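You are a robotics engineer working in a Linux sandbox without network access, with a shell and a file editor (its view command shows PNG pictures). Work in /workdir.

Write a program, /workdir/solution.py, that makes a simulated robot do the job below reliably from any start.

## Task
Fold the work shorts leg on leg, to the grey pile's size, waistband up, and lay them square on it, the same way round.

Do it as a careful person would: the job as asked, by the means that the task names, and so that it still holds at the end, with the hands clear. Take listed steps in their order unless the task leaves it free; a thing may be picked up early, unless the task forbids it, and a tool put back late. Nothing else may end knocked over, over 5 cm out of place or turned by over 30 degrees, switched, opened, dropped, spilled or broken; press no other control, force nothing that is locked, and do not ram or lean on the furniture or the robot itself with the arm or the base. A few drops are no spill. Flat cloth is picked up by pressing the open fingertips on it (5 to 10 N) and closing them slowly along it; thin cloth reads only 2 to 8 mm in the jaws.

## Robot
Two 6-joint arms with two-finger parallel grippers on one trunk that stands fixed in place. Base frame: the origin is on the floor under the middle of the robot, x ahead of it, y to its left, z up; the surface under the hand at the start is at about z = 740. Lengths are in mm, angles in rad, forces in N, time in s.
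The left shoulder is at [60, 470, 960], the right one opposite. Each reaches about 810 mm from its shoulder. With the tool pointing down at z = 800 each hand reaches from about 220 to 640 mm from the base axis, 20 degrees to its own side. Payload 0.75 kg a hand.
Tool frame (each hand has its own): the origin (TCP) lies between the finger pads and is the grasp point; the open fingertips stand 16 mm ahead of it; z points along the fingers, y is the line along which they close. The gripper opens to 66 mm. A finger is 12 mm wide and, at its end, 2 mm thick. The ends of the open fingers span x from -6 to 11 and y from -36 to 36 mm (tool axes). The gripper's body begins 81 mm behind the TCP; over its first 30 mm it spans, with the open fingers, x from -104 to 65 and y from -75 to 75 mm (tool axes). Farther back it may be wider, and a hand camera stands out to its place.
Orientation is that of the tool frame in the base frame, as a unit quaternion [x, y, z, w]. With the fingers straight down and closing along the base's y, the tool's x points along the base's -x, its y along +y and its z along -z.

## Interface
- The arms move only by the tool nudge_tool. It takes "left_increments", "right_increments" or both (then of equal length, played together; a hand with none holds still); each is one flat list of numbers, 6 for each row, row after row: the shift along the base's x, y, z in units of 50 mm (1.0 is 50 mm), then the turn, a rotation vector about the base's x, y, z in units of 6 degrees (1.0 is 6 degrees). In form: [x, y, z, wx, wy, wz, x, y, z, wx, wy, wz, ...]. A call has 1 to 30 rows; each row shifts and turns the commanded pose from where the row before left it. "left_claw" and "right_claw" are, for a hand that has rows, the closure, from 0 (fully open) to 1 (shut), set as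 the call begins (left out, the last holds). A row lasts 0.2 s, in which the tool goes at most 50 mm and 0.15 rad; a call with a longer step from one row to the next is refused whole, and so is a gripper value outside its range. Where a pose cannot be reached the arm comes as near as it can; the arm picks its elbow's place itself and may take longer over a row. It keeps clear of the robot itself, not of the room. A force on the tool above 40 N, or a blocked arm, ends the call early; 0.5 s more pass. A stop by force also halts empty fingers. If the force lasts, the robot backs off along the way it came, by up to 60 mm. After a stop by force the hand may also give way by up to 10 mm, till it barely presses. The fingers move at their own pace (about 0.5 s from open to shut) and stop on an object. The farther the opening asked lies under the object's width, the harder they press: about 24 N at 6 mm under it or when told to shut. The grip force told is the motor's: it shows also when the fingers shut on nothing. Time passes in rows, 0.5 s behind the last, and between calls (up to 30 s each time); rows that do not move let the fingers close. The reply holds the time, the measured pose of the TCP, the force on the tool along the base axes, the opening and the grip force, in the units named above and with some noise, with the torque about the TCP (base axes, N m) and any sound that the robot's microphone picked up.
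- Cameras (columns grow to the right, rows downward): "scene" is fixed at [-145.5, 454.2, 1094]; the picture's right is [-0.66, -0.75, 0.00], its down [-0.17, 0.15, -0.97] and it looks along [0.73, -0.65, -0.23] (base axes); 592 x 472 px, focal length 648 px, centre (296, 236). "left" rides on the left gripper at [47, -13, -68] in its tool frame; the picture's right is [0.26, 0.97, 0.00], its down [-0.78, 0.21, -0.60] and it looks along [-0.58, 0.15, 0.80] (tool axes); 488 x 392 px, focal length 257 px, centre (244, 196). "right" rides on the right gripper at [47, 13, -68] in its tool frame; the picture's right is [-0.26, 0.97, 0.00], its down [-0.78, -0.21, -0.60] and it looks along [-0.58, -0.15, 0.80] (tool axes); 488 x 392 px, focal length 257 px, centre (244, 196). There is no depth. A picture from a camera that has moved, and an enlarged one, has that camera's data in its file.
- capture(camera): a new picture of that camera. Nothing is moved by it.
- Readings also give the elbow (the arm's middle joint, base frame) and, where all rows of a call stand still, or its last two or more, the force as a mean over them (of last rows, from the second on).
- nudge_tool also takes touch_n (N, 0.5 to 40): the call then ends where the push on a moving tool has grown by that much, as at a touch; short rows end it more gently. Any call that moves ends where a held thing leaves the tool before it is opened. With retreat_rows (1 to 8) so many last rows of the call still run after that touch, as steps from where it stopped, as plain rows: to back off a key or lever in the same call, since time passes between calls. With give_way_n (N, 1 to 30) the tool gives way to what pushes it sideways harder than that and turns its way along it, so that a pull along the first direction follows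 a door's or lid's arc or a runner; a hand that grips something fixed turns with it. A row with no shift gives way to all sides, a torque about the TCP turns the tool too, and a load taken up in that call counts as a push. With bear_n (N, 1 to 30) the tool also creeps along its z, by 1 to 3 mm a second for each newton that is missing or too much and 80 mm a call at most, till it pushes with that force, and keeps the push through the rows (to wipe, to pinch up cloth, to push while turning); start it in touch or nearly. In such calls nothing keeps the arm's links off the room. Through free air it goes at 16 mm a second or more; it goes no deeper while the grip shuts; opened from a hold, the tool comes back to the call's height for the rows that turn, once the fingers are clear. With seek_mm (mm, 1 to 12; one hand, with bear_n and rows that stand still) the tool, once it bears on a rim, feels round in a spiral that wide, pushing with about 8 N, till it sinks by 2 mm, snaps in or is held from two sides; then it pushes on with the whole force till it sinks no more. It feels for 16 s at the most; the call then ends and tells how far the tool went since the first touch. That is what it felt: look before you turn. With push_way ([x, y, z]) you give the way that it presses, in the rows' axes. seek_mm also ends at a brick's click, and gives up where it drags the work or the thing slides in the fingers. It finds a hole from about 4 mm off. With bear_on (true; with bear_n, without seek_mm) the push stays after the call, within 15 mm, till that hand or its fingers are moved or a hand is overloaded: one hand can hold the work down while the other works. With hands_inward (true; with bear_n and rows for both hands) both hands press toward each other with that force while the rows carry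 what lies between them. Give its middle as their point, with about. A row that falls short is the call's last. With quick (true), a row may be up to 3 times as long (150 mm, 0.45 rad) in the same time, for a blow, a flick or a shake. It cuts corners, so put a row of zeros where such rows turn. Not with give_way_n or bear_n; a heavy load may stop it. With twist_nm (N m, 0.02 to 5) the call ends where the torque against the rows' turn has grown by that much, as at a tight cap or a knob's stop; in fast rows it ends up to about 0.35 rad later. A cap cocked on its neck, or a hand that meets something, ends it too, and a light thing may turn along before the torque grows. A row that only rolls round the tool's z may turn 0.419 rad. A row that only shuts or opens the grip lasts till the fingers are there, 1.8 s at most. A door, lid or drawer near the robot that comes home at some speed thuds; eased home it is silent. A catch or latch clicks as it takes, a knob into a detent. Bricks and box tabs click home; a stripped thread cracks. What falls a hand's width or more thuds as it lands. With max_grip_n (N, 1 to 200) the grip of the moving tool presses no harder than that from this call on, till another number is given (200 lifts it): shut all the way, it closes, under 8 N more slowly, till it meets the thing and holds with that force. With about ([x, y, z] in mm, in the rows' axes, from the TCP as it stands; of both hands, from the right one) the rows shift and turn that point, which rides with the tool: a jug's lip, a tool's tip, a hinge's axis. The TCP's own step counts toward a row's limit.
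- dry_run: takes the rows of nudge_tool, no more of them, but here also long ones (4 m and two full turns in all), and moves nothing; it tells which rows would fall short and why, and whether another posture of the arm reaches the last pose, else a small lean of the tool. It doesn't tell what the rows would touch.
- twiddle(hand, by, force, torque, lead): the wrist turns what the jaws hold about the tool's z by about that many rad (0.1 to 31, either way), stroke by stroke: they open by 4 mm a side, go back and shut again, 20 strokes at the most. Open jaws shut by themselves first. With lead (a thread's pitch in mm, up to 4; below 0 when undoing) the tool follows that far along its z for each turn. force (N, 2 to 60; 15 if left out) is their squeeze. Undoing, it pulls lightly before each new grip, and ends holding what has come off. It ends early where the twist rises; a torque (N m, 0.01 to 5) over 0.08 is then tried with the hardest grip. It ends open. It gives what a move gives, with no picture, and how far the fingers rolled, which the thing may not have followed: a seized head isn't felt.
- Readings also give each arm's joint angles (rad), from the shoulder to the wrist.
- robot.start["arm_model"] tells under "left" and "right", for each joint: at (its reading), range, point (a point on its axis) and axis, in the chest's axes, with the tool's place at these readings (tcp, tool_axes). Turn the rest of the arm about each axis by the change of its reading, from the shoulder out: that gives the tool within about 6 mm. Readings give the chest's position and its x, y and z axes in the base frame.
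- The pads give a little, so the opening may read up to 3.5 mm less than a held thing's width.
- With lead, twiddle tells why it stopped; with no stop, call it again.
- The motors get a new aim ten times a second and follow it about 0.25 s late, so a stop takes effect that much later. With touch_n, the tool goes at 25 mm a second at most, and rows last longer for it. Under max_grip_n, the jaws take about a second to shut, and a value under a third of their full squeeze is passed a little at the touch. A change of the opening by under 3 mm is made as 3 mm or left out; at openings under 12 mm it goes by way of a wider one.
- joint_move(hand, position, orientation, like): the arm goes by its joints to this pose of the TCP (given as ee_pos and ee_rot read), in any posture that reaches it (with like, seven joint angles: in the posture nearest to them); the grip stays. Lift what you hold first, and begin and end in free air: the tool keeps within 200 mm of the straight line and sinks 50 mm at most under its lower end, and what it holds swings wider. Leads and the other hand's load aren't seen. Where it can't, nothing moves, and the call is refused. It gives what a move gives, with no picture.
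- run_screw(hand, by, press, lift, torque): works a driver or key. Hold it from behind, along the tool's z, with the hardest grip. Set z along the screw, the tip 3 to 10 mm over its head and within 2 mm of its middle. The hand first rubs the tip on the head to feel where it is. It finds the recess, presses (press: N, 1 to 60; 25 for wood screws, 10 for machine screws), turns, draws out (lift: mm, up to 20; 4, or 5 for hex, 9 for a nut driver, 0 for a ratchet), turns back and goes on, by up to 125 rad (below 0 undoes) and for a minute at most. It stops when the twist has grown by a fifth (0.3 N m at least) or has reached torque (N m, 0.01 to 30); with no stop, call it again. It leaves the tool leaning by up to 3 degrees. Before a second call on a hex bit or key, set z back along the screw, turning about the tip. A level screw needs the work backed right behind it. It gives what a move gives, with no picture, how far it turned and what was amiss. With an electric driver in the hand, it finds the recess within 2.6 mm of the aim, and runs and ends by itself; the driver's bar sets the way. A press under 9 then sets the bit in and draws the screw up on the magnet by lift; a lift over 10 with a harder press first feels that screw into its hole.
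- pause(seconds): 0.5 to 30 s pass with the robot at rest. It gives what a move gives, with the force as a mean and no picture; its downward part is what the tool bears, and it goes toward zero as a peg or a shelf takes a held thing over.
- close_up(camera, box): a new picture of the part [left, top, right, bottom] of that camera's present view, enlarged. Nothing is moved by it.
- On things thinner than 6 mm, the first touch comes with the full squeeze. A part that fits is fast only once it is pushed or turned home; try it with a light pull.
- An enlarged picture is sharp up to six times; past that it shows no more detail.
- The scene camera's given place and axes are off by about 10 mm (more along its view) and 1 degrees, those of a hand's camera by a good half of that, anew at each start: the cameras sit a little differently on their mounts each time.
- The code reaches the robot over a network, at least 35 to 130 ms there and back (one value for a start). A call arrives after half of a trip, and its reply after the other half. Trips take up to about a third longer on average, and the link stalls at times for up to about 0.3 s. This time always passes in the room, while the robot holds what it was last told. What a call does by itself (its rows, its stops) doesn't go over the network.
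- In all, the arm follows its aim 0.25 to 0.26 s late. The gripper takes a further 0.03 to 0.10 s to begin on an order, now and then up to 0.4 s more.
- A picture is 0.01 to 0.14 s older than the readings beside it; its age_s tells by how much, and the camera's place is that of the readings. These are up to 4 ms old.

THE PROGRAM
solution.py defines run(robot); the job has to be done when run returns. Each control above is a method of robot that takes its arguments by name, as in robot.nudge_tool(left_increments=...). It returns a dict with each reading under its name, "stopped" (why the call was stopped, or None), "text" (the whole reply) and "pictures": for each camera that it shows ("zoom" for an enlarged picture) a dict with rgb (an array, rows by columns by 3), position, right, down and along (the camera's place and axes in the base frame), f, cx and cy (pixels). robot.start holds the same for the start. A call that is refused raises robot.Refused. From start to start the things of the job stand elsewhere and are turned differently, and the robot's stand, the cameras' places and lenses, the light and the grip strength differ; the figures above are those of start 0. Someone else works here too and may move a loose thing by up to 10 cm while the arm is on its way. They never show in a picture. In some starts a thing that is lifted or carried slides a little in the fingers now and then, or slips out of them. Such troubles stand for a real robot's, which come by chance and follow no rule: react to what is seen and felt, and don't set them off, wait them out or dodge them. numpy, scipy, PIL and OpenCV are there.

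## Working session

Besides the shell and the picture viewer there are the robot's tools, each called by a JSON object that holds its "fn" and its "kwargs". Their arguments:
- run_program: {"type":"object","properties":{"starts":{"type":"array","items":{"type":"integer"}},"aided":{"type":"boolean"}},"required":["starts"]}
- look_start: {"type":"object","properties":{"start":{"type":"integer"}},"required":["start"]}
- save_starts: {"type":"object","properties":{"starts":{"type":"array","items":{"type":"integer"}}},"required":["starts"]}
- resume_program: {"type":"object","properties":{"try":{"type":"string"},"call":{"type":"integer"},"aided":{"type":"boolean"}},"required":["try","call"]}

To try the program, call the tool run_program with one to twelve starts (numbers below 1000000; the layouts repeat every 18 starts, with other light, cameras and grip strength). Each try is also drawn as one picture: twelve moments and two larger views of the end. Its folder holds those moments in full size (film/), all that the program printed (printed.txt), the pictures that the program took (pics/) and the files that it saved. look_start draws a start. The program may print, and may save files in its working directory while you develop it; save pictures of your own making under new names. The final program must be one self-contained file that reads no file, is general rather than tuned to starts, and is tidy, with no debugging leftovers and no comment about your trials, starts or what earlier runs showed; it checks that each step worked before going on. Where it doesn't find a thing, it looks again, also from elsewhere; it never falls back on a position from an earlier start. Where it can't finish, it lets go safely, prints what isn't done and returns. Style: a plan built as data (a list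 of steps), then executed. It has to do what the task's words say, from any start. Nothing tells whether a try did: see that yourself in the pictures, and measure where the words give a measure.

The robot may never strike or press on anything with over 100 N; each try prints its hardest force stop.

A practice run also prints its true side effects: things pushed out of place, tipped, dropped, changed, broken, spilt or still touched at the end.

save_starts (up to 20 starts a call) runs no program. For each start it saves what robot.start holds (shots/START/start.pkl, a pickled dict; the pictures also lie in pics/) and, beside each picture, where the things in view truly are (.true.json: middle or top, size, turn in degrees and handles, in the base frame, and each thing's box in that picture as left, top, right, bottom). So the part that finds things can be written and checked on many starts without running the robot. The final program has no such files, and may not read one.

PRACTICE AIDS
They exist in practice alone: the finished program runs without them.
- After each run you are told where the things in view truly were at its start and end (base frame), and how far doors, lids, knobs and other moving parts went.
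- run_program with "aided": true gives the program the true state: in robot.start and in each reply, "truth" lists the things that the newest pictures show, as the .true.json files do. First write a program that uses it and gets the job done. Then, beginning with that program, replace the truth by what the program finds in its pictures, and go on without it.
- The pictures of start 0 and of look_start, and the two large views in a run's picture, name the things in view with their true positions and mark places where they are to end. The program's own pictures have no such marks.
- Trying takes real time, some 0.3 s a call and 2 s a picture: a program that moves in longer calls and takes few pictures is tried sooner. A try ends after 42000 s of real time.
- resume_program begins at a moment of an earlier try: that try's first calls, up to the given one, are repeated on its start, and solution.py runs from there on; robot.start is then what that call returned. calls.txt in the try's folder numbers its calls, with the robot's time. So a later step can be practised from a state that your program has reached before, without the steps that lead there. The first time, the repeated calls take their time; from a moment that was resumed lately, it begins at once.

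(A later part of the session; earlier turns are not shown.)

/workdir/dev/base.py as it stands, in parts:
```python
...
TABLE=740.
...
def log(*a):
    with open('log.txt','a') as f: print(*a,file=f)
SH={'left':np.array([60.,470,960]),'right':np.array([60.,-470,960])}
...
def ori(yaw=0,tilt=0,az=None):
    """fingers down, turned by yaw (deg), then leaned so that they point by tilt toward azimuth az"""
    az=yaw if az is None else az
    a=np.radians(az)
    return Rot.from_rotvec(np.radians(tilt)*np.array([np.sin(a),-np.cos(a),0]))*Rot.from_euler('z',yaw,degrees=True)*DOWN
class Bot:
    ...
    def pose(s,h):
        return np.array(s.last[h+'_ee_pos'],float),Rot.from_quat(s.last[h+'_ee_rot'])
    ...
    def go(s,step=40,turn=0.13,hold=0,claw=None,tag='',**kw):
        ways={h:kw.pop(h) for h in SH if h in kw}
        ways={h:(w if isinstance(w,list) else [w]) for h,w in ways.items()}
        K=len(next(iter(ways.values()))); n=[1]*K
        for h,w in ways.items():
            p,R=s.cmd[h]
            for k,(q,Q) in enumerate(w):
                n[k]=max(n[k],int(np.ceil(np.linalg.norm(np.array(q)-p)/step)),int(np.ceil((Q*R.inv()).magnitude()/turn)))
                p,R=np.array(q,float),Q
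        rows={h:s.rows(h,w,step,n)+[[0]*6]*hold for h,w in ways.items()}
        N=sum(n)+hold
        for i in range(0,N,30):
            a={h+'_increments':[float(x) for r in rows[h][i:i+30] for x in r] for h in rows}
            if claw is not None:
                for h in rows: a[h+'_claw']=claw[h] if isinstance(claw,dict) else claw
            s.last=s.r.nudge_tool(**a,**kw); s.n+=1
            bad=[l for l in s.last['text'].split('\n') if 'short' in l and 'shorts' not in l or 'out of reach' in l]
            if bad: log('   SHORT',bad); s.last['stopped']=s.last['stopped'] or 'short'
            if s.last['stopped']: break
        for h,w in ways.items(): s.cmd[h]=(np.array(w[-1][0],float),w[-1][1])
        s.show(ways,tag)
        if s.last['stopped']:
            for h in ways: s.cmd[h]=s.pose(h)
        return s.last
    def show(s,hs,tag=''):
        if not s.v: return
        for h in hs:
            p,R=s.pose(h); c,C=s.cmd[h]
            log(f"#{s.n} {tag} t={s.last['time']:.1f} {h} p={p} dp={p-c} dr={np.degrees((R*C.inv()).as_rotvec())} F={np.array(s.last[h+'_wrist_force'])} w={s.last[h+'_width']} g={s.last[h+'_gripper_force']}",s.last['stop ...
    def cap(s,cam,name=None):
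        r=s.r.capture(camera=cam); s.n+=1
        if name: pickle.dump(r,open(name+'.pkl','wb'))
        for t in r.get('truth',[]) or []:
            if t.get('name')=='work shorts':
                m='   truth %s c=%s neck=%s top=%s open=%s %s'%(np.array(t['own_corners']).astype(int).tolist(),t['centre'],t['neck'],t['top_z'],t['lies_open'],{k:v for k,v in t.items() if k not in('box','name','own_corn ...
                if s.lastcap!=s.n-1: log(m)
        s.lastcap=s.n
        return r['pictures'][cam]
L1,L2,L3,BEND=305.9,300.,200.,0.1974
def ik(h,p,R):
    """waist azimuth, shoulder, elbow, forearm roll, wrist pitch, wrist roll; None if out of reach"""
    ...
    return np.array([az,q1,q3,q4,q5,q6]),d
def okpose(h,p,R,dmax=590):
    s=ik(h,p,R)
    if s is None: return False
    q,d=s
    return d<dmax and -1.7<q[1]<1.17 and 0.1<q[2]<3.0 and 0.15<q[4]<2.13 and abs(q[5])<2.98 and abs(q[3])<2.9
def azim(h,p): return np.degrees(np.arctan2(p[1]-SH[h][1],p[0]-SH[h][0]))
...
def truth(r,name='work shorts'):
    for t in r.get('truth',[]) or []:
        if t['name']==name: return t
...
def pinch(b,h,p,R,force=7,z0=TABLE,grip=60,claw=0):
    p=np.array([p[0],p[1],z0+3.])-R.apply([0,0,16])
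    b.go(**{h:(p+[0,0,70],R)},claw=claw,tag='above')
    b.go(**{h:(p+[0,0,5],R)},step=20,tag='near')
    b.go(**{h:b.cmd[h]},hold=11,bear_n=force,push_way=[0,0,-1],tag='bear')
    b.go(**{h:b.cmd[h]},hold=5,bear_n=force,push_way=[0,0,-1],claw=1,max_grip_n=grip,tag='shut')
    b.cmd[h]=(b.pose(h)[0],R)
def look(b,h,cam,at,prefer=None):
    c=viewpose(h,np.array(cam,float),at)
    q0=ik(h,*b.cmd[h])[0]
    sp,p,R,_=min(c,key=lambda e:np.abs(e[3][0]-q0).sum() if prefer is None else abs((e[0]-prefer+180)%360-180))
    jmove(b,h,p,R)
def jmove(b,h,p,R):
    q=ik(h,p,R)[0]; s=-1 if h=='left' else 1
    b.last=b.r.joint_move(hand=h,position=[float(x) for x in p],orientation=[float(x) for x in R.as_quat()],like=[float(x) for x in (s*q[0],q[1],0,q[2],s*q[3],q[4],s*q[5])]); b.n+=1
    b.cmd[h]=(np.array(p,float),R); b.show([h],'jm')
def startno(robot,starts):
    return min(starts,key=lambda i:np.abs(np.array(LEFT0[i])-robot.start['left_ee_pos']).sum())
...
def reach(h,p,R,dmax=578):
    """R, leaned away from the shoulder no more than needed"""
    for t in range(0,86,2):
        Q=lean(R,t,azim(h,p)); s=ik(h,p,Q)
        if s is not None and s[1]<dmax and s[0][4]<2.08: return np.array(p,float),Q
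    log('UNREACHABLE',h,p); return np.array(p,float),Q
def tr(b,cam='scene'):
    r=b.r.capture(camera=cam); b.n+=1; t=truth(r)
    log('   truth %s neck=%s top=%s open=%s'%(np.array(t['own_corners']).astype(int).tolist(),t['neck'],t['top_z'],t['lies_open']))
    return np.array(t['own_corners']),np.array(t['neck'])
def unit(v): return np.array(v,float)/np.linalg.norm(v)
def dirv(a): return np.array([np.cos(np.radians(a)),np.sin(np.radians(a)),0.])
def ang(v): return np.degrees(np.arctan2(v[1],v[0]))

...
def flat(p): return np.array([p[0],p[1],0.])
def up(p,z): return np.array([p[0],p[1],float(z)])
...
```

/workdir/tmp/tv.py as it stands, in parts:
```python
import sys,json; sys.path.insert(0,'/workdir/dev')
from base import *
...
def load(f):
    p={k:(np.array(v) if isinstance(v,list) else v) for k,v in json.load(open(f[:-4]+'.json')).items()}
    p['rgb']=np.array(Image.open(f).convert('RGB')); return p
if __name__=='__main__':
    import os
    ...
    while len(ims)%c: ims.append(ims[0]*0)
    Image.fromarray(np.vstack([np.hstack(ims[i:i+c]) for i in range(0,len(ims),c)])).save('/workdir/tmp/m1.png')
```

{"fn": "run_program", "kwargs": {"starts": [10,13,15,11], "aided": true}}

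```text
start 10: the program ran to its end; ended at 87 s after 56 calls; force stops 0; side effects: none; picture: runs/013_start10/film.png
truly, at the start (base frame, mm): work shorts middle [423.0, 0.0, 743.0], its own corners (two of the hem, then the upper outer ends) [[185.0, -317.0, 746.0], [185.0, 317.0, 746.0], [665.0, 198.0, 747.0], [664.0, -195.0, 750.0]], the middle of its top edge [665.0, 0.0, 743.0], 100% lying open; scrap tray middle [280.0, -420.0, 756.0], turned -90.0 degrees
truly, at the end (base frame, mm): work shorts middle [429.0, 3.0, 742.0], its own corners (two of the hem, then the upper outer ends) [[191.0, -309.0, 744.0], [194.0, 317.0, 745.0], [665.0, 196.0, 745.0], [667.0, -191.0, 749.0]], the middle of its top edge [669.0, 4.0, 742.0], 100% lying open; scrap tray middle [280.0, -420.0, 756.0], turned -90.0 degrees; folded shorts middle [370.0, 494.0, 764.0], turned -94.0 degrees; folded shorts middle [364.0, 500.0, 748.0], turned -97.0 degrees; worn gear middle [305.0, -560.0, 782.0], turned -90.0 degrees; ratchet cover middle [305.0, -573.0, 780.0], turned -90.0 degrees; worn pawl middle [305.0, -592.0, 778.0], turned -90.0 degrees; new gear middle [500.0, -530.0, 765.0], turned -70.0 degrees; new pawl middle [469.0, -619.0, 761.0], turned -55.0 degrees

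start 13: the program ran to its end; ended at 93 s after 60 calls; force stops 0; side effects: none; picture: runs/013_start13/film.png
truly, at the start (base frame, mm): work shorts middle [423.0, 0.0, 743.0], its own corners (two of the hem, then the upper outer ends) [[185.0, -317.0, 746.0], [185.0, 317.0, 746.0], [665.0, 198.0, 747.0], [664.0, -195.0, 750.0]], the middle of its top edge [665.0, 0.0, 743.0], 100% lying open; scrap tray middle [280.0, -420.0, 756.0], turned -90.0 degrees; folded shorts middle [336.0, 491.0, 764.0], turned -88.0 degrees
truly, at the end (base frame, mm): work shorts middle [430.0, 4.0, 742.0], its own corners (two of the hem, then the upper outer ends) [[189.0, -310.0, 744.0], [194.0, 317.0, 743.0], [673.0, 201.0, 745.0], [669.0, -193.0, 749.0]], the middle of its top edge [671.0, 3.0, 742.0], 100% lying open; scrap tray middle [280.0, -420.0, 756.0], turned -90.0 degrees; folded shorts middle [336.0, 491.0, 764.0], turned -88.0 degrees; folded shorts middle [329.0, 496.0, 748.0], turned -91.0 degrees; worn gear middle [305.0, -560.0, 782.0], turned -90.0 degrees; ratchet cover middle [305.0, -573.0, 780.0], turned -90.0 degrees; worn pawl middle [305.0, -592.0, 778.0], turned -90.0 degrees; new gear middle [500.0, -530.0, 765.0], turned -70.0 degrees

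start 15: the program ran to its end; ended at 82 s after 57 calls; force stops 0; side effects: none; picture: runs/013_start15/film.png
truly, at the start (base frame, mm): work shorts middle [423.0, 0.0, 743.0], its own corners (two of the hem, then the upper outer ends) [[185.0, -317.0, 746.0], [185.0, 317.0, 746.0], [665.0, 198.0, 747.0], [664.0, -195.0, 750.0]], the middle of its top edge [665.0, 0.0, 743.0], 100% lying open; scrap tray middle [280.0, -420.0, 756.0], turned -90.0 degrees; folded shorts middle [427.0, 501.0, 764.0], turned -84.0 degrees
truly, at the end (base frame, mm): work shorts middle [431.0, 2.0, 742.0], its own corners (two of the hem, then the upper outer ends) [[190.0, -308.0, 743.0], [203.0, 323.0, 745.0], [671.0, 190.0, 745.0], [669.0, -190.0, 749.0]], the middle of its top edge [668.0, 1.0, 742.0], 100% lying open; scrap tray middle [280.0, -420.0, 756.0], turned -90.0 degrees; folded shorts middle [427.0, 501.0, 764.0], turned -84.0 degrees; folded shorts middle [421.0, 506.0, 748.0], turned -87.0 degrees; worn gear middle [305.0, -560.0, 782.0], turned -90.0 degrees; ratchet cover middle [305.0, -573.0, 780.0], turned -90.0 degrees; worn pawl middle [305.0, -592.0, 778.0], turned -90.0 degrees; new gear middle [500.0, -530.0, 765.0], turned -70.0 degrees; new pawl middle [469.0, -619.0, 761.0], turned -55.0 degrees

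start 11: the program ran to its end; ended at 84 s after 56 calls; force stops 0; side effects: none; picture: runs/013_start11/film.png
truly, at the start (base frame, mm): work shorts middle [423.0, 0.0, 743.0], its own corners (two of the hem, then the upper outer ends) [[185.0, -317.0, 746.0], [185.0, 317.0, 746.0], [665.0, 198.0, 747.0], [664.0, -195.0, 750.0]], the middle of its top edge [665.0, 0.0, 743.0], 100% lying open; scrap tray middle [280.0, -420.0, 756.0], turned -90.0 degrees; folded shorts middle [357.0, 505.0, 764.0], turned -90.0 degrees; folded shorts middle [351.0, 511.0, 748.0], turned -92.0 degrees
truly, at the end (base frame, mm): work shorts middle [429.0, 3.0, 742.0], its own corners (two of the hem, then the upper outer ends) [[187.0, -312.0, 744.0], [194.0, 319.0, 743.0], [671.0, 200.0, 745.0], [667.0, -194.0, 749.0]], the middle of its top edge [669.0, 1.0, 742.0], 100% lying open; scrap tray middle [280.0, -420.0, 756.0], turned -90.0 degrees; folded shorts middle [357.0, 505.0, 764.0], turned -90.0 degrees; folded shorts middle [351.0, 511.0, 748.0], turned -92.0 degrees; worn gear middle [305.0, -560.0, 782.0], turned -90.0 degrees; ratchet cover middle [305.0, -573.0, 780.0], turned -90.0 degrees; worn pawl middle [305.0, -592.0, 778.0], turned -90.0 degrees; new pawl middle [469.0, -619.0, 761.0], turned -55.0 degrees
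```

```bash
cd /workdir; for d in runs/013*; do echo $d; grep -E 'SHORT|shut|take|UNRE|truth.*open=[0-9.]*$' $d/log.txt | cut -c1-150 | sed 's/dp=.*F=/F=/'; ls $d/pics | grep -E '(left|right).png' | tr '\n' ' '; done
```

```text
runs/013_start10
   truth [[185, -317, 746], [185, 317, 746], [665, 198, 747], [664, -195, 750]] neck=[665.0, 0.0, 743.0] top=757.0 open=1.0
   SHORT ["left hand out of reach, approached as far as the arm can: row 5 (row 5: the arm would meet the robot's body; short by 0.0 mm and 0.0 rad)"]
   SHORT ["left hand out of reach, approached as far as the arm can: row 2 (row 2: the arm would meet the robot's body; short by 0.0 mm and 0.0 rad)"]
#5 shut t=6.6 left p=[213.3 290.4 766. ] F=[-0.3 -0.3  1.1] w=0.0 g=10.9 short
   truth [[185, -318, 745], [185, 317, 745], [665, 199, 746], [664, -195, 749]] neck=[665.0, 0.0, 743.0] top=757.0 open=1.0
   truth [[185, -318, 745], [185, 318, 745], [665, 199, 746], [664, -196, 749]] neck=[665.0, 0.0, 743.0] top=757.0 open=1.0
   SHORT ['right hand out of reach, approached as far as the arm can: row 6 (row 6: the arm is stretched; short by 37.0 mm and 0.0 rad)']
   SHORT ['right hand out of reach, approached as far as the arm can: row 1 (row 1: the arm is stretched; short by 19.0 mm and 0.0 rad)']
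   SHORT ['right hand out of reach, approached as far as the arm can: row 4 (row 4: joint 2, 3 at its end (1 is at the shoulder); short by 0.0 mm and 
#17 shut t=23.9 right p=[287.5  64.7 877.5] F=[ 3.3  9.7 -0.2] w=0.0 g=15.5 
UNREACHABLE right [213.1 308.3 800.3]
   SHORT ["right hand out of reach, approached as far as the arm can: row 10 (row 10: the arm can't take that pose from this posture; short by 20.0 mm
   truth [[185, -318, 745], [185, 318, 745], [665, 199, 746], [664, -196, 749]] neck=[665.0, 0.0, 743.0] top=757.0 open=1.0
   SHORT ["right hand out of reach, approached as far as the arm can: row 1 (row 1: the arm can't take that pose from this posture; short by 12.0 mm a
   truth [[185, -318, 745], [185, 318, 745], [665, 199, 746], [664, -196, 749]] neck=[665.0, 0.0, 743.0] top=757.0 open=1.0
   truth [[185, -318, 745], [185, 318, 745], [665, 199, 746], [664, -196, 749]] neck=[665.0, 0.0, 743.0] top=757.0 open=1.0
#33 shut t=54.6 left p=[626.3 170.4 761.5] F=[-2.2 -0.3  8.8] w=1.6 g=1.8 
   truth [[186, -314, 744], [192, 318, 744], [665, 199, 745], [666, -195, 749]] neck=[668.0, 0.0, 742.0] top=756.0 open=1.0
   truth [[191, -309, 744], [194, 317, 745], [665, 196, 745], [667, -191, 749]] neck=[669.0, 4.0, 742.0] top=756.0 open=1.0
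UNREACHABLE right [696.2 170.9 759. ]
   SHORT ['right hand out of reach, approached as far as the arm can: row 14 (row 14: joint 2 at its end (1 is at the shoulder); short by 38.0 mm and 
   SHORT ['right hand out of reach, approached as far as the arm can: row 1 (row 1: joint 2 at its end (1 is at the shoulder); short by 19.0 mm and 0.
   SHORT ['right hand out of reach, approached as far as the arm can: row 2 (row 2: joint 2 at its end (1 is at the shoulder); short by 0.0 mm and 0.0
   SHORT ['right hand out of reach, approached as far as the arm can: row 3 (row 3: joint 2 at its end (1 is at the shoulder); short by 0.0 mm and 0.0
#45 shut t=71.8 right p=[615.5  65.  833.8] F=[-0.2  0.4  0.9] w=0.0 g=16.3 short
UNREACHABLE right [692.1 149.3 790.3]
UNREACHABLE right [680.8  90.  809.6]
UNREACHABLE right [665.5   9.1 817.5]
   SHORT ['right hand out of reach, approached as far as the arm can: row 1 (row 1: joint 2 at its end (1 is at the shoulder); short by 24.0 mm and 0.
   truth [[191, -309, 744], [194, 317, 745], [665, 196, 745], [667, -191, 749]] neck=[669.0, 4.0, 742.0] top=756.0 open=1.0
   truth [[191, -309, 744], [194, 317, 745], [665, 196, 745], [667, -191, 749]] neck=[669.0, 4.0, 742.0] top=756.0 open=1.0
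000_left.png 000_right.png 009_left.png 013_left.png 022_right.png 030_right.png 043_left.png 047_left.png 056_right.png 064_right.png runs/013_start11
   truth [[185, -317, 746], [185, 317, 746], [665, 198, 747], [664, -195, 750]] neck=[665.0, 0.0, 743.0] top=757.0 open=1.0
#5 shut t=13.3 left p=[628.2 170.7 758.3] F=[-4.7  0.7  8.1] w=0.1 g=0.4 
   truth [[187, -312, 745], [194, 319, 743], [672, 200, 745], [667, -194, 749]] neck=[669.0, 1.0, 742.0] top=756.0 open=1.0
   truth [[187, -312, 744], [194, 319, 743], [671, 200, 745], [667, -194, 749]] neck=[669.0, 1.0, 742.0] top=756.0 open=1.0
   SHORT ["left hand out of reach, approached as far as the arm can: row 4 (row 4: the arm would meet the robot's body; short by 4.0 mm and 0.0 rad)"]
   SHORT ["left hand out of reach, approached as far as the arm can: row 1 (row 1: the arm would meet the robot's body; short by 0.0 mm and 0.0 rad)"]
   SHORT ["left hand out of reach, approached as far as the arm can: row 2 (row 2: the arm would meet the robot's body; short by 0.0 mm and 0.0 rad)"]
#17 shut t=28.1 left p=[228.2 298.1 765.7] F=[ 1.2 -0.2  1.4] w=0.0 g=25.3 short
   truth [[187, -312, 744], [194, 319, 743], [671, 200, 745], [667, -194, 749]] neck=[669.0, 1.0, 742.0] top=756.0 open=1.0
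   truth [[187, -312, 744], [194, 319, 743], [671, 200, 745], [667, -194, 749]] neck=[669.0, 1.0, 742.0] top=756.0 open=1.0
   truth [[187, -312, 744], [194, 319, 743], [671, 200, 745], [667, -194, 749]] neck=[669.0, 1.0, 742.0] top=756.0 open=1.0
UNREACHABLE right [701.4 174.  759. ]
   SHORT ['right hand out of reach, approached as far as the arm can: row 14 (row 14: joint 2 at its end (1 is at the shoulder); short by 11.0 mm and 
   SHORT ['right hand out of reach, approached as far as the arm can: row 1 (row 1: joint 2 at its end (1 is at the shoulder); short by 19.0 mm and 0.
   SHORT ['right hand out of reach, approached as far as the arm can: row 2 (row 2: joint 2 at its end (1 is at the shoulder); short by 0.0 mm and 0.0
   SHORT ['right hand out of reach, approached as far as the arm can: row 3 (row 3: joint 2 at its end (1 is at the shoulder); short by 0.0 mm and 0.0
#34 shut t=53.0 right p=[615.8  63.7 833.4] F=[-0.3  1.  -0.5] w=0.0 g=25.0 short
UNREACHABLE right [696.9 151.9 790.3]
UNREACHABLE right [684.8  91.6 809.6]
UNREACHABLE right [668.1   9.1 817.5]
   SHORT ['right hand out of reach, approached as far as the arm can: row 1 (row 1: joint 2 at its end (1 is at the shoulder); short by 23.0 mm and 0.
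   truth [[187, -312, 744], [194, 319, 743], [671, 200, 745], [667, -194, 749]] neck=[669.0, 1.0, 742.0] top=756.0 open=1.0
   truth [[187, -312, 744], [194, 319, 743], [671, 200, 745], [667, -194, 749]] neck=[669.0, 1.0, 742.0] top=756.0 open=1.0
   SHORT ['right hand out of reach, approached as far as the arm can: row 11 (row 11: the arm is stretched; short by 7.0 mm and 0.0 rad)']
   SHORT ['right hand out of reach, approached as far as the arm can: row 1 (row 1: the arm is stretched; short by 18.0 mm and 0.0 rad)']
   SHORT ['right hand out of reach, approached as far as the arm can: row 3 (row 3: joint 2, 3 at its end (1 is at the shoulder); short by 0.0 mm and 
#45 shut t=67.0 right p=[263.6  78.7 865.6] F=[ 3.1  8.6 -0.4] w=0.0 g=25.7 
UNREACHABLE right [221.7 309.6 800.3]
   SHORT ['right hand out of reach, approached as far as the arm can: row 11 (row 11: joint 2 at its end (1 is at the shoulder); short by 13.0 mm and 
   truth [[187, -312, 744], [194, 319, 743], [671, 200, 745], [667, -194, 749]] neck=[669.0, 1.0, 742.0] top=756.0 open=1.0
   SHORT ['right hand out of reach, approached as far as the arm can: row 4 (row 4: joint 6 at its end (1 is at the shoulder); short by 27.0 mm and 0.
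   truth [[187, -312, 744], [194, 319, 743], [671, 200, 745], [667, -194, 749]] neck=[669.0, 1.0, 742.0] top=756.0 open=1.0
000_left.png 000_right.png 009_left.png 013_left.png 023_left.png 027_left.png 031_right.png 042_right.png 055_right.png 063_right.png runs/013_start13
   truth [[185, -317, 746], [185, 317, 746], [665, 198, 747], [664, -195, 750]] neck=[665.0, 0.0, 743.0] top=757.0 open=1.0
   SHORT ["left hand out of reach, approached as far as the arm can: row 4 (row 4: the arm would meet the robot's body; short by 0.0 mm and 0.0 rad)"]
   SHORT ["left hand out of reach, approached as far as the arm can: row 2 (row 2: the arm would meet the robot's body; short by 0.0 mm and 0.0 rad)"]
#5 shut t=6.2 left p=[215.  290.3 765.6] F=[-0.7  0.7  1.8] w=0.0 g=21.9 short
   truth [[185, -318, 745], [185, 318, 745], [665, 199, 745], [664, -196, 749]] neck=[665.0, 0.0, 743.0] top=757.0 open=1.0
   truth [[185, -318, 745], [185, 318, 745], [665, 199, 745], [664, -196, 749]] neck=[665.0, 0.0, 743.0] top=757.0 open=1.0
#18 shut t=31.7 left p=[627.7 169.6 756.4] F=[-4.3  1.2  8.6] w=0.0 g=0.4 
   truth [[189, -310, 744], [194, 317, 743], [673, 201, 745], [669, -193, 749]] neck=[671.0, 3.0, 742.0] top=756.0 open=1.0
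   truth [[189, -310, 744], [194, 317, 743], [673, 201, 745], [669, -193, 749]] neck=[671.0, 3.0, 742.0] top=756.0 open=1.0
   truth [[189, -310, 744], [194, 317, 743], [673, 201, 745], [669, -193, 749]] neck=[671.0, 3.0, 742.0] top=756.0 open=1.0
   SHORT ['right hand out of reach, approached as far as the arm can: row 11 (row 11: the arm is stretched; short by 3.0 mm and 0.0 rad)']
   SHORT ['right hand out of reach, approached as far as the arm can: row 1 (row 1: the arm is stretched; short by 18.0 mm and 0.0 rad)']
#36 shut t=59.6 right p=[261.9  76.9 825.8] F=[ 2.3  5.6 -1.5] w=0.0 g=22.4 
UNREACHABLE right [221.8 307.9 800.3]
   SHORT ["right hand out of reach, approached as far as the arm can: row 10 (row 10: the arm can't take that pose from this posture; short by 16.0 mm
   truth [[189, -310, 744], [194, 317, 743], [673, 201, 745], [669, -193, 749]] neck=[671.0, 3.0, 742.0] top=756.0 open=1.0
   SHORT ["right hand out of reach, approached as far as the arm can: row 1 (row 1: the arm can't take that pose from this posture; short by 6.0 mm an
   truth [[189, -310, 744], [194, 317, 743], [673, 201, 745], [669, -193, 749]] neck=[671.0, 3.0, 742.0] top=756.0 open=1.0
UNREACHABLE right [703.4 175.  759. ]
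   SHORT ['right hand out of reach, approached as far as the arm can: row 14 (row 14: joint 2 at its end (1 is at the shoulder); short by 8.0 mm and 0
   SHORT ['right hand out of reach, approached as far as the arm can: row 1 (row 1: joint 2 at its end (1 is at the shoulder); short by 18.0 mm and 0.
   SHORT ['right hand out of reach, approached as far as the arm can: row 3 (row 3: joint 2 at its end (1 is at the shoulder); short by 0.0 mm and 0.0
   SHORT ['right hand out of reach, approached as far as the arm can: row 3 (row 3: joint 2 at its end (1 is at the shoulder); short by 0.0 mm and 0.0
#48 shut t=76.8 right p=[621.8  70.8 858.8] F=[0.  2.3 1.2] w=0.0 g=22.4 short
UNREACHABLE right [698.9 152.9 790.3]
UNREACHABLE right [686.8  92.6 809.6]
UNREACHABLE right [670.1  10.1 817.5]
   SHORT ['right hand out of reach, approached as far as the arm can: row 1 (row 1: joint 2 at its end (1 is at the shoulder); short by 23.0 mm and 0.
   truth [[189, -310, 744], [194, 317, 743], [673, 201, 745], [669, -193, 749]] neck=[671.0, 3.0, 742.0] top=756.0 open=1.0
UNREACHABLE right [621.7  70.8 883.5]
   SHORT ['right hand out of reach, approached as far as the arm can: row 1 (row 1: joint 2 at its end (1 is at the shoulder); short by 1.0 mm and 0.0
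   truth [[189, -310, 744], [194, 317, 743], [673, 201, 745], [669, -193, 749]] neck=[671.0, 3.0, 742.0] top=756.0 open=1.0
000_left.png 000_right.png 008_left.png 013_left.png 024_left.png 029_left.png 033_right.png 044_right.png 058_right.png 067_right.png runs/013_start15
   truth [[185, -317, 746], [185, 317, 746], [665, 198, 747], [664, -195, 750]] neck=[665.0, 0.0, 743.0] top=757.0 open=1.0
   SHORT ["left hand out of reach, approached as far as the arm can: row 3 (row 3: the arm would meet the robot's body; short by 0.0 mm and 0.0 rad)"]
   SHORT ["left hand out of reach, approached as far as the arm can: row 2 (row 2: the arm would meet the robot's body; short by 0.0 mm and 0.0 rad)"]
#5 shut t=5.8 left p=[214.2 294.1 766.2] F=[ 0.5 -0.8  1.5] w=0.0 g=26.0 short
   truth [[185, -317, 746], [185, 317, 746], [665, 198, 746], [664, -195, 750]] neck=[665.0, 0.0, 743.0] top=757.0 open=1.0
#13 take t=17.8 right p=[304.7  31.  958.3] F=[-0.1 -1.4  1.2] w=0.0 g=25.0 
   truth [[185, -317, 746], [185, 317, 746], [665, 198, 746], [664, -195, 750]] neck=[665.0, 0.0, 743.0] top=757.0 open=1.0
   truth [[185, -317, 746], [185, 317, 746], [665, 198, 746], [664, -195, 750]] neck=[665.0, 0.0, 743.0] top=757.0 open=1.0
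   truth [[185, -317, 746], [185, 317, 746], [665, 198, 746], [664, -195, 750]] neck=[665.0, 0.0, 743.0] top=757.0 open=1.0
   truth [[185, -317, 746], [185, 317, 746], [665, 198, 746], [664, -195, 750]] neck=[665.0, 0.0, 743.0] top=757.0 open=1.0
#34 shut t=51.0 left p=[624.9 170.2 762. ] F=[-5.7  1.   9.1] w=0.0 g=26.0 
   truth [[190, -308, 744], [197, 320, 744], [675, 202, 745], [670, -191, 749]] neck=[673.0, 4.0, 742.0] top=757.0 open=1.0
   truth [[190, -308, 743], [203, 323, 745], [671, 190, 745], [669, -190, 749]] neck=[668.0, 1.0, 742.0] top=756.0 open=1.0
UNREACHABLE right [701.2 163.8 759. ]
   SHORT ['right hand out of reach, approached as far as the arm can: row 14 (row 14: joint 2 at its end (1 is at the shoulder); short by 39.0 mm and 
   SHORT ['right hand out of reach, approached as far as the arm can: row 1 (row 1: joint 2 at its end (1 is at the shoulder); short by 18.0 mm and 0.
   SHORT ['right hand out of reach, approached as far as the arm can: row 2 (row 2: joint 2 at its end (1 is at the shoulder); short by 0.0 mm and 0.0
   SHORT ['right hand out of reach, approached as far as the arm can: row 3 (row 3: joint 2 at its end (1 is at the shoulder); short by 0.0 mm and 0.0
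#46 shut t=67.1 right p=[621.6  59.2 835.1] F=[0.2 0.4 0.6] w=0.0 g=26.1 short
UNREACHABLE right [696.9 142.7 790.3]
UNREACHABLE right [685.1  84.9 809.6]
UNREACHABLE right [669.    6.1 817.5]
   SHORT ['right hand out of reach, approached as far as the arm can: row 1 (row 1: joint 2 at its end (1 is at the shoulder); short by 26.0 mm and 0.
   truth [[190, -308, 743], [203, 323, 745], [671, 190, 745], [669, -190, 749]] neck=[668.0, 1.0, 742.0] top=756.0 open=1.0
   truth [[190, -308, 743], [203, 323, 745], [671, 190, 745], [669, -190, 749]] neck=[668.0, 1.0, 742.0] top=756.0 open=1.0
000_left.png 000_right.png 010_right.png 013_right.png 014_left.png 018_right.png 024_right.png 030_left.png 043_left.png 047_left.png 056_right.png 064_right.png 
```

```bash
cd /workdir
python3 - <<'E'
import pickle
s=pickle.load(open('/workdir/shots/10/start.pkl','rb'))
print(s.keys())
for j in s['arm_model']['left']['joints'] if 'joints' in s['arm_model']['left'] else [s['arm_model']['left']]: print(j)
E
cat > dev/mock.py <<'E'
"""kinematics-only stand-in: python3 dev/mock.py start [start..]"""
import sys,pickle,json,importlib.util,numpy as np,os
from scipy.spatial.transform import Rotation as Rot
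sys.path.insert(0,'/workdir/dev'); import base
from base import ik,SH
def body(h,p,R,w):
    s=-1 if h=='left' else 1
    P=[(x,y,z) for x in (-104,-60,-20,20,65) for y in (-75,-37,0,37,75) for z in (-81,-111) if x>-70 or abs(y)<40]
    P+=[(x,sg*(w/2+t*20),16-t*97) for x in (-6,11) for sg in (1,-1) for t in (0,.15,.3,.5,.75)]
    P+=[(47+dx,13*s+dy,-68) for dx in (-15,22) for dy in (-22,22)]+[(x,y,z) for x in (-35,35) for y in (-30,30) for z in (-150,-200,-240)]
    return p+R.apply(P)
class Refused(Exception): pass
class Mock:
    Refused=Refused
    def __init__(s,k):
        s.start=pickle.load(open(f'/workdir/shots/{k}/start.pkl','rb')); s.t=0; s.n=0
        s.truth=json.load(open(f'/workdir/shots/{k}/pics/000_left.true.json'))['things']; s.start['truth']=s.truth
        s.p={h:(np.array(s.start[h+'_ee_pos']),Rot.from_quat(s.start[h+'_ee_rot'])) for h in SH}; s.w={h:66 for h in SH}; s.q={h:ik(h,*s.p[h])[0] for h in SH}
    def reply(s):
        r={'time':s.t,'stopped':None,'text':'','truth':s.truth,'pictures':s.start['pictures']}; s.n+=1
        for h in SH: r.update({h+'_ee_pos':list(s.p[h][0]),h+'_ee_rot':list(s.p[h][1].as_quat()),h+'_wrist_force':[0,0,8],h+'_width':s.w[h],h+'_gripper_force':0})
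        return r
    def check(s,hs,seen,jump=False):
        def say(k,*a):
            if k not in seen: seen.add(k); print(f'  call {s.n+1}:',k,*a)
        for h in hs:
            p,R=s.p[h]; r=ik(h,p,R)
            if r is None or r[1]>598: say(h+' out of reach',p); continue
            q=r[0]
            if q[1]>1.24 or q[1]<-1.8 or q[4]>2.18 or abs(q[5])>3.02 or abs(q[3])>3.0 or q[2]>3.05: say(h+' joint limit',p,np.round(q,2).tolist())
            if not jump and np.abs(q-s.q[h]).max()>0.7: say(h+' joint jump',p,np.round(s.q[h],2).tolist(),np.round(q,2).tolist())
            s.q[h]=q; B=body(h,p,R,s.w[h])
            if ((B[:,0]<165)&(B[:,2]<838)&(abs(B[:,1])<600)).any(): say(h+' platform',p)
            if B[:,2].min()<738: say(h+' table',p,B[:,2].min().round())
        A,B=(body(h,*s.p[h],s.w[h]) for h in SH); d=np.linalg.norm(A[:,None]-B[None],axis=2).min()
        if d<28: say('hands near',round(d),s.p['left'][0],s.p['right'][0])
    def nudge_tool(s,**a):
        hs=[h for h in SH if h+'_increments' in a]; seen=set(); N=len(a[hs[0]+'_increments'])//6; assert 0<N<=30
        for h in hs:
            if a.get(h+'_claw') is not None: s.w[h]=max(5,66*(1-a[h+'_claw']))
        for i in range(N):
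            for h in hs:
                r=np.array(a[h+'_increments'][6*i:6*i+6]); p,R=s.p[h]; m=3 if a.get('quick') else 1
                assert np.linalg.norm(r[:3])<=m and np.linalg.norm(r[3:])*np.pi/30<=0.15*m,'row too long'
                s.p[h]=(p+r[:3]*50,Rot.from_rotvec(r[3:]*np.pi/30)*R)
            s.check(hs,seen)
        s.t+=0.2*N+0.6; return s.reply()
    def joint_move(s,hand,position,orientation,like=None):
        s.p[hand]=(np.array(position),Rot.from_quat(orientation)); s.check([hand],set(),True); s.t+=3; return s.reply()
    def capture(s,camera): return s.reply()
    def pause(s,seconds): s.t+=seconds; return s.reply()
if __name__=='__main__':
    os.chdir('/workdir/tmp')
    for k in sys.argv[1:]:
        sp=importlib.util.spec_from_file_location('sol','/workdir/solution.py'); m=importlib.util.module_from_spec(sp); sp.loader.exec_module(m); m.MOCK=True
        if os.path.exists('log.txt'): os.remove('log.txt')
        print('start',k); r=Mock(int(k)); m.run(r); print('  time',round(r.t),'calls',r.n)
E
cat >> dev/base.py <<'E'
MOCK=False
class Fail(Exception): pass
def aim(az,pitch,roll=0): return ori(az,90-pitch)*Rot.from_euler('z',roll,degrees=True)
def level(h,g,yaw,z=743,dmax=580,t0=0):
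    """closing axis level, leaned about it no more than needed"""
    sg=np.sign(np.cos(np.radians(yaw-azim(h,g))))
    for t in range(t0,62,2):
        R=ori(yaw,t*sg); s=ik(h,up(g,z)-R.apply([0,0,16]),R)
        if s is not None and s[1]<dmax: return R
    raise Fail('no level pinch at %s'%g)
def take(b,h,g,R,claw=0.3,force=7,z0=TABLE,tries=2):
    for i in range(tries):
        pinch(b,h,g,R,force=force,claw=claw,z0=z0)
        b.go(**{h:(b.cmd[h][0]+[0,0,18],R)},tag='try')
        if b.last[h+'_width']>2.0: return
        log('   EMPTY'); claw=max(0,claw-0.3)
    raise Fail('empty pinch')
def settle(b,h,p,R,**kw):
    b.go(**{h:(p,R)},**kw); e=np.array(p)-b.pose(h)[0]
    if np.linalg.norm(e)>4: b.go(**{h:(p+e*1.2,R)},tag='settle')
def guard(f):
    def g(robot):
        try: f(robot)
        except Fail as e: log('FAIL',e); print('FAIL',e)
    return g
E
cat > dev/e9.py <<'E'
L='left'; Rt='right'
def handover(b,az,drop=32,past=8,pitch=8,side=0):
    p,R=b.pose(L); tip=p+R.apply([0,0,16]); P=tip+[0,0,-drop]+dirv(az)*past+side*dirv(az+90)+flat(R.apply([0,0,10])); Q=aim(az,pitch)
    b.go(right=(P-dirv(az)*90+[0,0,25],Q),claw=0,tag='wait'); b.cap(Rt)
    settle(b,Rt,P,Q,step=25,tag='enter'); b.cap(Rt)
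    b.go(right=b.cmd[Rt],claw=1,max_grip_n=60,hold=4,tag='take')
    if b.last['right_width']<2: raise Fail('handover empty')
    b.go(left=b.cmd[L],claw=0.5,hold=2); p,R=b.cmd[L]
    b.go(left=(p-R.apply([0,0,60])+[0,0,20],R),tag='away'); b.cap(Rt); tr(b)
def letgo(b,h,claw=0.65,back=60):
    b.go(**{h:b.cmd[h]},claw=claw,hold=2,tag='open'); p,R=b.cmd[h]; d=unit(flat(R.apply([0,0,-1])))
    b.go(**{h:[(p+d*back+[0,0,8],R),(p+d*back+[0,0,90],R)]},step=20,tag='out')
@guard
def run(robot):
    b=Bot(robot); k=startno(robot,[10,13,15,11,4,6,7]); c,neck=tr(b); o=flat((c[0]+c[1])/2)
    g=flat(c[2])+dirv(235)*(26 if k in(10,15) else 36); y=azim(L,g); take(b,L,g,level(L,g,y),claw=0.35); b.cap(L)
    P=np.array([o[0]+365,o[1]*0.45,880]); az=azim(Rt,P)
    b.go(left=[reach(L,g+[-10,-25,810],ori(y)),reach(L,P+[30,70,0],ori(10)),reach(L,P,ori(az))],step=25,hold=1,tag='hang'); tr(b)
    handover(b,az)
    c,_=tr(b); a=ang(c[1]-c[0])
    g=flat(c[1])+[36,-26,0]; g[0]=max(g[0],222)
    b.go(left=([400,300,900],ori(0)),claw=0.3)
    take(b,L,g,ori(0,-12),claw=0.35); b.cap(L)
    b.go(left=[(g+[15,-30,830],ori(0)),reach(L,o+[60,130,930],ori(-30)),reach(L,o+[70,0,960],ori(-60))],step=30,tag='hem up'); tr(b)
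    t=flat(c[3])+dirv(130)*72; a2=azim(Rt,t)+10; H=o+[75,-110,880]
    if k in(15,11): H=up([o[0]+60,max(o[1]-275,-255)],815)
    b.go(left=[reach(L,(b.cmd[L][0]+H)/2+[0,0,25],ori(-80)),reach(L,H,ori(-90))],right=[((b.cmd[Rt][0]+up(t,790))/2+[0,0,20],aim(az,20,45)),(up(t,783),aim(a2,32,90))],step=25,hold=1,tag='flip'); tr(b); b.cap(Rt)
    letgo(b,Rt); b.cap(Rt); tr(b)
    if k in(15,11):
        b.go(left=b.cmd[L],claw=0.4,hold=2); b.go(left=reach(L,b.cmd[L][0]+[20,20,90],ori(-90)))
    else:
        b.go(right=([380,-330,930],aim(60,30,0)))
        handover(b,90,pitch=15,past=12)
        t=flat(c[0])+[42,55,0]
        b.go(right=[(up(t,830)+[20,40,0],aim(125,35,-45)),(up(t,780),aim(160,50,-90))],step=25,tag='lay'); tr(b); b.cap(Rt)
        b.go(right=b.cmd[Rt],claw=0.65,hold=2); p,R=b.cmd[Rt]; b.go(right=[(p+[25,-25,20],R),(p+[45,-45,110],R)],step=20)
    b.go(left=reach(L,[330,330,1020],ori(-20)),claw=0)
    b.go(right=(up(b.cmd[Rt][0],1000),ori(45)),claw=0)
    look(b,Rt,o+[245,-130,1200],o+[245,-110,745],prefer=180); b.cap(Rt); tr(b)
E
cat dev/base.py dev/e9.py > solution.py; python3 dev/mock.py 10 15 4 6 7
```

```text
dict_keys(['stopped', 'text', 'time', 'left_ee_pos', 'left_ee_rot', 'left_wrist_force', 'left_moment', 'left_width', 'left_gripper_force', 'left_joint angles', 'left_elbow', 'right_ee_pos', 'right_ee_rot', 'right_wrist_force', 'right_moment', 'right_width', 'right_gripper_force', 'right_joint angles', 'right_elbow', 'chest position', 'chest axes', 'pictures', 'arm_model'])
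{'at': [0.89989, 0.24871, 0.0, 1.2692, -0.00017, 1.63974, 0.89605], 'range': [[-3.05433, 3.05433], [-1.81514, 1.22173], [0.0, 0.0], [0.03491, 3.10669], [-3.05433, 3.05433], [-1.8326, 2.19911], [-3.05433, 3.05433]], 'point': [[60.0, 470.0, -48.1], [60.0, 470.0, 0.0], [60.0, 470.0, 0.0], [141.8, 367.0, 276.1], [266.0, 210.5, 286.7], [328.1, 132.3, 292.0], [327.0, 133.6, 187.3]], 'axis': [[0.0, 0.0, -1.0], [0.7832, 0.6217, 0.0], [0.0, 0.0, 0.0], [0.7832, 0.6217, 0.0], [-0.6209, 0.7821, -0.053], [0.7832, 0.6217, 0.0001], [0.0098, -0.0126, 0.9999]], 'slides': [False, False, False, False, False, False, False], 'tcp': [326.2, 134.8, 92.3], 'tool_axes': [[-1.0, 0.0029, 0.0091], [0.003, 0.9999, 0.0125], [-0.0091, 0.0125, -0.9999]]}
start 10
  call 10: right joint jump [450.2 -79.2 898.9] [0.88, 0.34, 1.91, -1.45, 0.23, 1.8] [0.86, 0.39, 1.94, -2.28, 0.27, 2.57]
  call 10: right joint limit [475.8 -73.  879.3] [0.8, 0.54, 1.95, -2.94, 0.57, 3.09]
  call 12: right joint limit [517.6 -51.3 853.5] [0.73, 0.78, 1.76, 3.1, 0.84, -3.12]
  call 12: hands near 17 [550.  -0. 880.] [550.  -20.1 841. ]
  call 14: right joint limit [566.3  -4.5 834.7] [0.73, 0.97, 1.4, 3.09, 0.67, -3.11]
  call 14: hands near 20 [550.  -0. 880.] [566.3  -4.5 834.7]
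  call 15: hands near 18 [550.  -0. 880.] [566.3  -4.5 834.7]
  call 29: right joint limit [569.9 -14.2 834.4] [0.72, 0.95, 1.42, 3.08, 0.64, -2.99]
  call 39: right joint limit [ 262.1 -171.4  851.2] [0.48, 0.47, 2.54, 2.02, 1.25, -3.02]
  call 39: hands near 18 [ 260. -110.  880.] [ 262.1 -148.9  845. ]
  call 41: hands near 19 [ 260. -110.  880.] [ 262.1 -103.9  832.5]
  call 42: hands near 19 [ 260. -110.  880.] [ 262.1 -103.9  832.5]
  call 46: right joint limit [ 260.5 -115.8  832.2] [0.65, 0.57, 2.38, 2.1, 1.2, -3.05]
  call 46: right joint jump [ 257.5 -139.4  831.7] [0.6, 0.56, 2.37, 1.96, 1.19, -3.1] [0.55, 0.54, 2.36, 1.83, 1.18, 3.14]
  time 72 calls 55
start 15
  call 10: right joint jump [448.6 -84.7 920.4] [0.87, 0.27, 1.91, -1.18, 0.24, 1.52] [0.85, 0.33, 1.95, -2.13, 0.23, 2.42]
  call 10: right joint limit [474.9 -75.7 890.1] [0.8, 0.51, 1.96, -2.94, 0.55, 3.09]
  call 12: right joint limit [517.6 -51.3 853.5] [0.73, 0.78, 1.76, 3.1, 0.84, -3.12]
  call 12: hands near 17 [550.  -0. 880.] [550.  -20.1 841. ]
  call 14: right joint limit [566.3  -4.5 834.7] [0.73, 0.97, 1.4, 3.09, 0.67, -3.11]
  call 14: hands near 20 [550.  -0. 880.] [566.3  -4.5 834.7]
  call 15: hands near 18 [550.  -0. 880.] [566.3  -4.5 834.7]
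  call 29: right joint limit [569.9 -14.2 834.4] [0.72, 0.95, 1.42, 3.08, 0.64, -2.99]
  call 29: left platform [ 246.4 -218.6  842.9]
  call 36: left platform [ 245. -255.  815.]
  call 37: left platform [ 251.7 -248.3  845. ]
  call 39: right out of reach [ 572.2 -178.9  974.6]Traceback (most recent call last):
  File "/workdir/dev/mock.py", line 57, in <module>
    print('start',k); r=Mock(int(k)); m.run(r); print('  time',round(r.t),'calls',r.n)
                                      ~~~~~^^^
  File "/workdir/solution.py", line 212, in g
    try: f(robot)
         ~^^^^^^^
  File "/workdir/solution.py", line 253, in run
    look(b,Rt,o+[245,-130,1200],o+[245,-110,745],prefer=180); b.cap(Rt); tr(b)
    ~~~~^^^^^^^^^^^^^^^^^^^^^^^^^^^^^^^^^^^^^^^^^^^^^^^^^^^^
  File "/workdir/solution.py", line 130, in look
    q0=ik(h,*b.cmd[h])[0]
       ~~~~~~~~~~~~~~~^^^
TypeError: 'NoneType' object is not subscriptable
```

```bash
cd /workdir; python3 - <<'E'
s=open('dev/base.py').read()
s=s.replace("def okpose(",'''def wrap(a): return (a+np.pi)%(2*np.pi)-np.pi
def other(q): return np.array([q[0],q[1],q[2],wrap(q[3]+np.pi),-q[4],wrap(q[5]+np.pi)])
def nearest(q,q0): return min((q,other(q)),key=lambda e:np.abs(wrap(e-q0)).sum())
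def okpose(''')
s=s.replace("def jmove(b,h,p,R):\n    q=ik(h,p,R)[0];","def jmove(b,h,p,R,neg=False):\n    q=ik(h,p,R)[0]; q=other(q) if neg else q;")
s=s.replace("    q0=ik(h,*b.cmd[h])[0]\n","    q0=ik(h,*b.cmd[h])[0] if prefer is None else 0\n")
open('dev/base.py','w').write(s)
s=open('dev/mock.py').read()
s=s.replace("from base import ik,SH","from base import ik,SH,nearest")
s=s.replace("            q=r[0]\n","            q=nearest(r[0],s.q[h])\n            if abs(q[4])<0.15: say(h+' wrist singular',p)\n            if os.environ.get('Q'): s.qq=(h,p.round(),np.round(q,2).tolist())\n")
s=s.replace("or q[4]>2.18","or q[4]>2.18 or q[4]<-1.8")
s=s.replace("s.p[hand]=(np.array(position),Rot.from_quat(orientation));","s.p[hand]=(np.array(position),Rot.from_quat(orientation)); g=-1 if hand=='left' else 1; s.q[hand]=np.array([g*like[0],like[1],like[3],g*like[4],like[5],g*like[6]]);")
s=s.replace("        s.t+=0.2*N+0.6;","        if os.environ.get('Q'): print(s.n+1,*s.qq)\n        s.t+=0.2*N+0.6;")
open('dev/mock.py','w').write(s)
s=open('dev/e9.py').read()
s=s.replace("b.go(right=(P-dirv(az)*90+[0,0,25],Q),claw=0,tag='wait'); b.cap(Rt)","jmove(b,Rt,P-dirv(az)*90+[0,0,15],Q,neg=True); b.go(right=b.cmd[Rt],claw=0); b.cap(Rt)")
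s=s.replace("H=up([o[0]+60,max(o[1]-275,-255)],815)","H=up([max(o[0]+60,270),max(o[1]-275,-240)],815)")
s=s.replace("        b.go(right=([380,-330,930],aim(60,30,0)))\n","")
s=s.replace("    b.go(right=(up(b.cmd[Rt][0],1000),ori(45)),claw=0)\n","    b.go(right=(b.cmd[Rt][0]+[0,0,60],b.cmd[Rt][1]),claw=0)\n")
s=s.replace("drop=32","drop=36")
open('dev/e9.py','w').write(s)
E
cat dev/base.py dev/e9.py > solution.py; python3 dev/mock.py 15 4 6 7; Q=1 python3 dev/mock.py 10 | tail -32
```

```text
start 15
  call 13: hands near 17 [550.  -0. 880.] [550.  -20.1 834.5]
  call 15: hands near 22 [550.  -0. 880.] [566.3  -4.5 830.7]
  call 16: hands near 21 [550.  -0. 880.] [566.3  -4.5 830.7]
  time 53 calls 43
start 4
  call 13: hands near 26 [600.   22.5 880. ] [585.5 -13.1 839.2]
  call 15: hands near 11 [600.   22.5 880. ] [618.8  17.2 831.7]
  call 16: hands near 11 [600.   22.5 880. ] [618.8  17.2 831.7]
  call 30: right joint limit [667.7 -89.8 783. ] [0.51, 1.09, 1.02, -1.7, -0.19, -3.13]
  call 30: right joint jump [667.7 -89.8 783. ] [0.52, 1.08, 1.05, -1.48, -0.17, 2.83] [0.51, 1.09, 1.02, -1.7, -0.19, -3.13]
  call 33: right joint limit [667.7 -89.8 783. ] [0.51, 1.09, 1.02, -1.7, -0.19, -3.13]
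  call 34: right joint jump [656.6 -99.9 785. ] [0.51, 1.09, 1.02, -1.7, -0.19, -3.13] [0.5, 1.04, 1.14, -1.42, -0.2, 2.86]
  call 40: hands near 16 [310. -60. 880.] [ 311.2 -118.   839.3]
  call 42: hands near 19 [310. -60. 880.] [311.2 -50.5 828.1]
  call 43: hands near 19 [310. -60. 880.] [311.2 -50.5 828.1]
  time 66 calls 56
start 6
  call 13: hands near 13 [550.  45. 880.] [548.   27.6 833.1]
  call 15: hands near 14 [550.  45. 880.] [563.5  43.9 829.4]
  call 16: hands near 14 [550.  45. 880.] [563.5  43.9 829.4]
  call 37: hands near 26 [260. -10. 880.] [260. -88. 843.]
  call 38: hands near 26 [260. -10. 880.] [260. -88. 843.]
  call 40: hands near 3 [260. -10. 880.] [260.  -65.5 839.2]
  call 42: hands near 9 [260. -10. 880.] [260.   2. 828.]
  call 43: hands near 9 [260. -10. 880.] [260.   2. 828.]
  time 67 calls 56
start 7
  call 13: hands near 8 [600.  -22.5 880. ] [604.  -45.6 837.9]
  call 15: hands near 15 [600.  -22.5 880. ] [621.3 -31.2 834.1]
  call 16: hands near 15 [600.  -22.5 880. ] [621.3 -31.2 834.1]
  call 42: hands near 24 [ 310. -160.  880.] [ 315.4 -161.5  830.7]
  call 43: hands near 24 [ 310. -160.  880.] [ 315.4 -161.5  830.7]
  time 67 calls 56
11 right [501. -67. 846.] [0.73, 0.77, 1.86, -0.05, -0.91, 0.02]
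  call 13: hands near 17 [550.  -0. 880.] [550.  -20.1 834.5]
13 right [566.  -5. 831.] [0.73, 0.98, 1.4, -0.05, -0.67, 0.03]
  call 15: hands near 22 [550.  -0. 880.] [566.3  -4.5 830.7]
15 right [566.  -5. 831.] [0.73, 0.98, 1.4, -0.05, -0.67, 0.03]
  call 16: hands near 21 [550.  -0. 880.] [566.3  -4.5 830.7]
16 left [550.  -0. 880.] [-0.76, 0.9, 0.85, 0.0, 0.8, -1.53]
17 left [526.  23. 950.] [-0.76, 0.68, 1.02, 0.0, 0.85, -1.53]
21 left [400. 300. 900.] [-0.46, 0.19, 1.87, 0.0, 1.07, -0.46]
22 left [225. 291. 829.] [-0.71, 0.07, 2.37, -0.18, 0.86, -0.58]
23 left [225. 291. 764.] [-0.71, 0.29, 2.4, -0.24, 0.62, -0.51]
24 left [225. 291. 764.] [-0.71, 0.29, 2.4, -0.24, 0.62, -0.51]
25 left [225. 291. 764.] [-0.71, 0.29, 2.4, -0.24, 0.62, -0.51]
26 left [225. 291. 782.] [-0.71, 0.23, 2.4, -0.22, 0.68, -0.53]
28 left [255.  -0. 960.] [-1.18, 0.56, 1.09, 0.0, 1.5, -0.13]
30 right [ 618. -140.  783.] [0.47, 0.89, 1.47, -0.75, -0.3, 2.17]
33 right [ 618. -140.  783.] [0.47, 0.89, 1.47, -0.75, -0.3, 2.17]
34 right [ 572. -179.  873.] [0.44, 0.54, 1.79, -0.9, -0.29, 2.3]
38 right [ 262. -194.  843.] [0.39, 0.5, 2.57, -1.2, -1.28, 0.07]
  call 40: hands near 25 [ 260. -110.  880.] [ 262.1 -148.9  836. ]
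40 right [ 262. -104.  828.] [0.71, 0.59, 2.39, -0.9, -1.2, 0.13]
  call 42: hands near 22 [ 260. -110.  880.] [ 262.1 -103.9  828.5]
42 right [ 262. -104.  828.] [0.71, 0.59, 2.39, -0.9, -1.2, 0.13]
  call 43: hands near 22 [ 260. -110.  880.] [ 262.1 -103.9  828.5]
43 left [ 260. -110.  880.] [-1.24, 0.86, 0.82, 0.0, 1.21, 0.33]
44 left [255. -96. 958.] [-1.24, 0.77, 0.75, 0.0, 1.39, 0.33]
47 right [ 227. -262.  780.] [0.52, 0.48, 2.18, -2.55, -1.07, -1.15]
50 right [ 227. -262.  780.] [0.52, 0.48, 2.18, -2.55, -1.07, -1.15]
51 right [ 272. -307.  890.] [0.34, 0.23, 2.05, -2.72, -1.45, -1.06]
52 left [ 330.  330. 1020.] [-0.48, -0.17, 1.9, 0.0, 1.42, -0.13]
53 right [ 272. -307.  950.] [0.34, 0.11, 1.98, -2.72, -1.62, -0.98]
  time 67 calls 56
```

```bash
cd /workdir; cat > tmp/lg.sh <<'E'
#!/bin/bash
# lg.sh run [pattern]: compact logs
cd /workdir; for d in runs/$1*; do echo $d; grep -E "SHORT|FAIL|EMPTY|UNRE|${2:-try|take|truth.*open=[0-9.]*$}" $d/log.txt | sed 's/dp=.*F=/F=/; s/hand out of reach, approached as far as the arm can//; s/\.0//g; s/, /,/g; s/truth//' | cut -c1-130 | uniq | head -${N:-30}; done; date
E
chmod +x tmp/lg.sh
```

```text
(no output)
```

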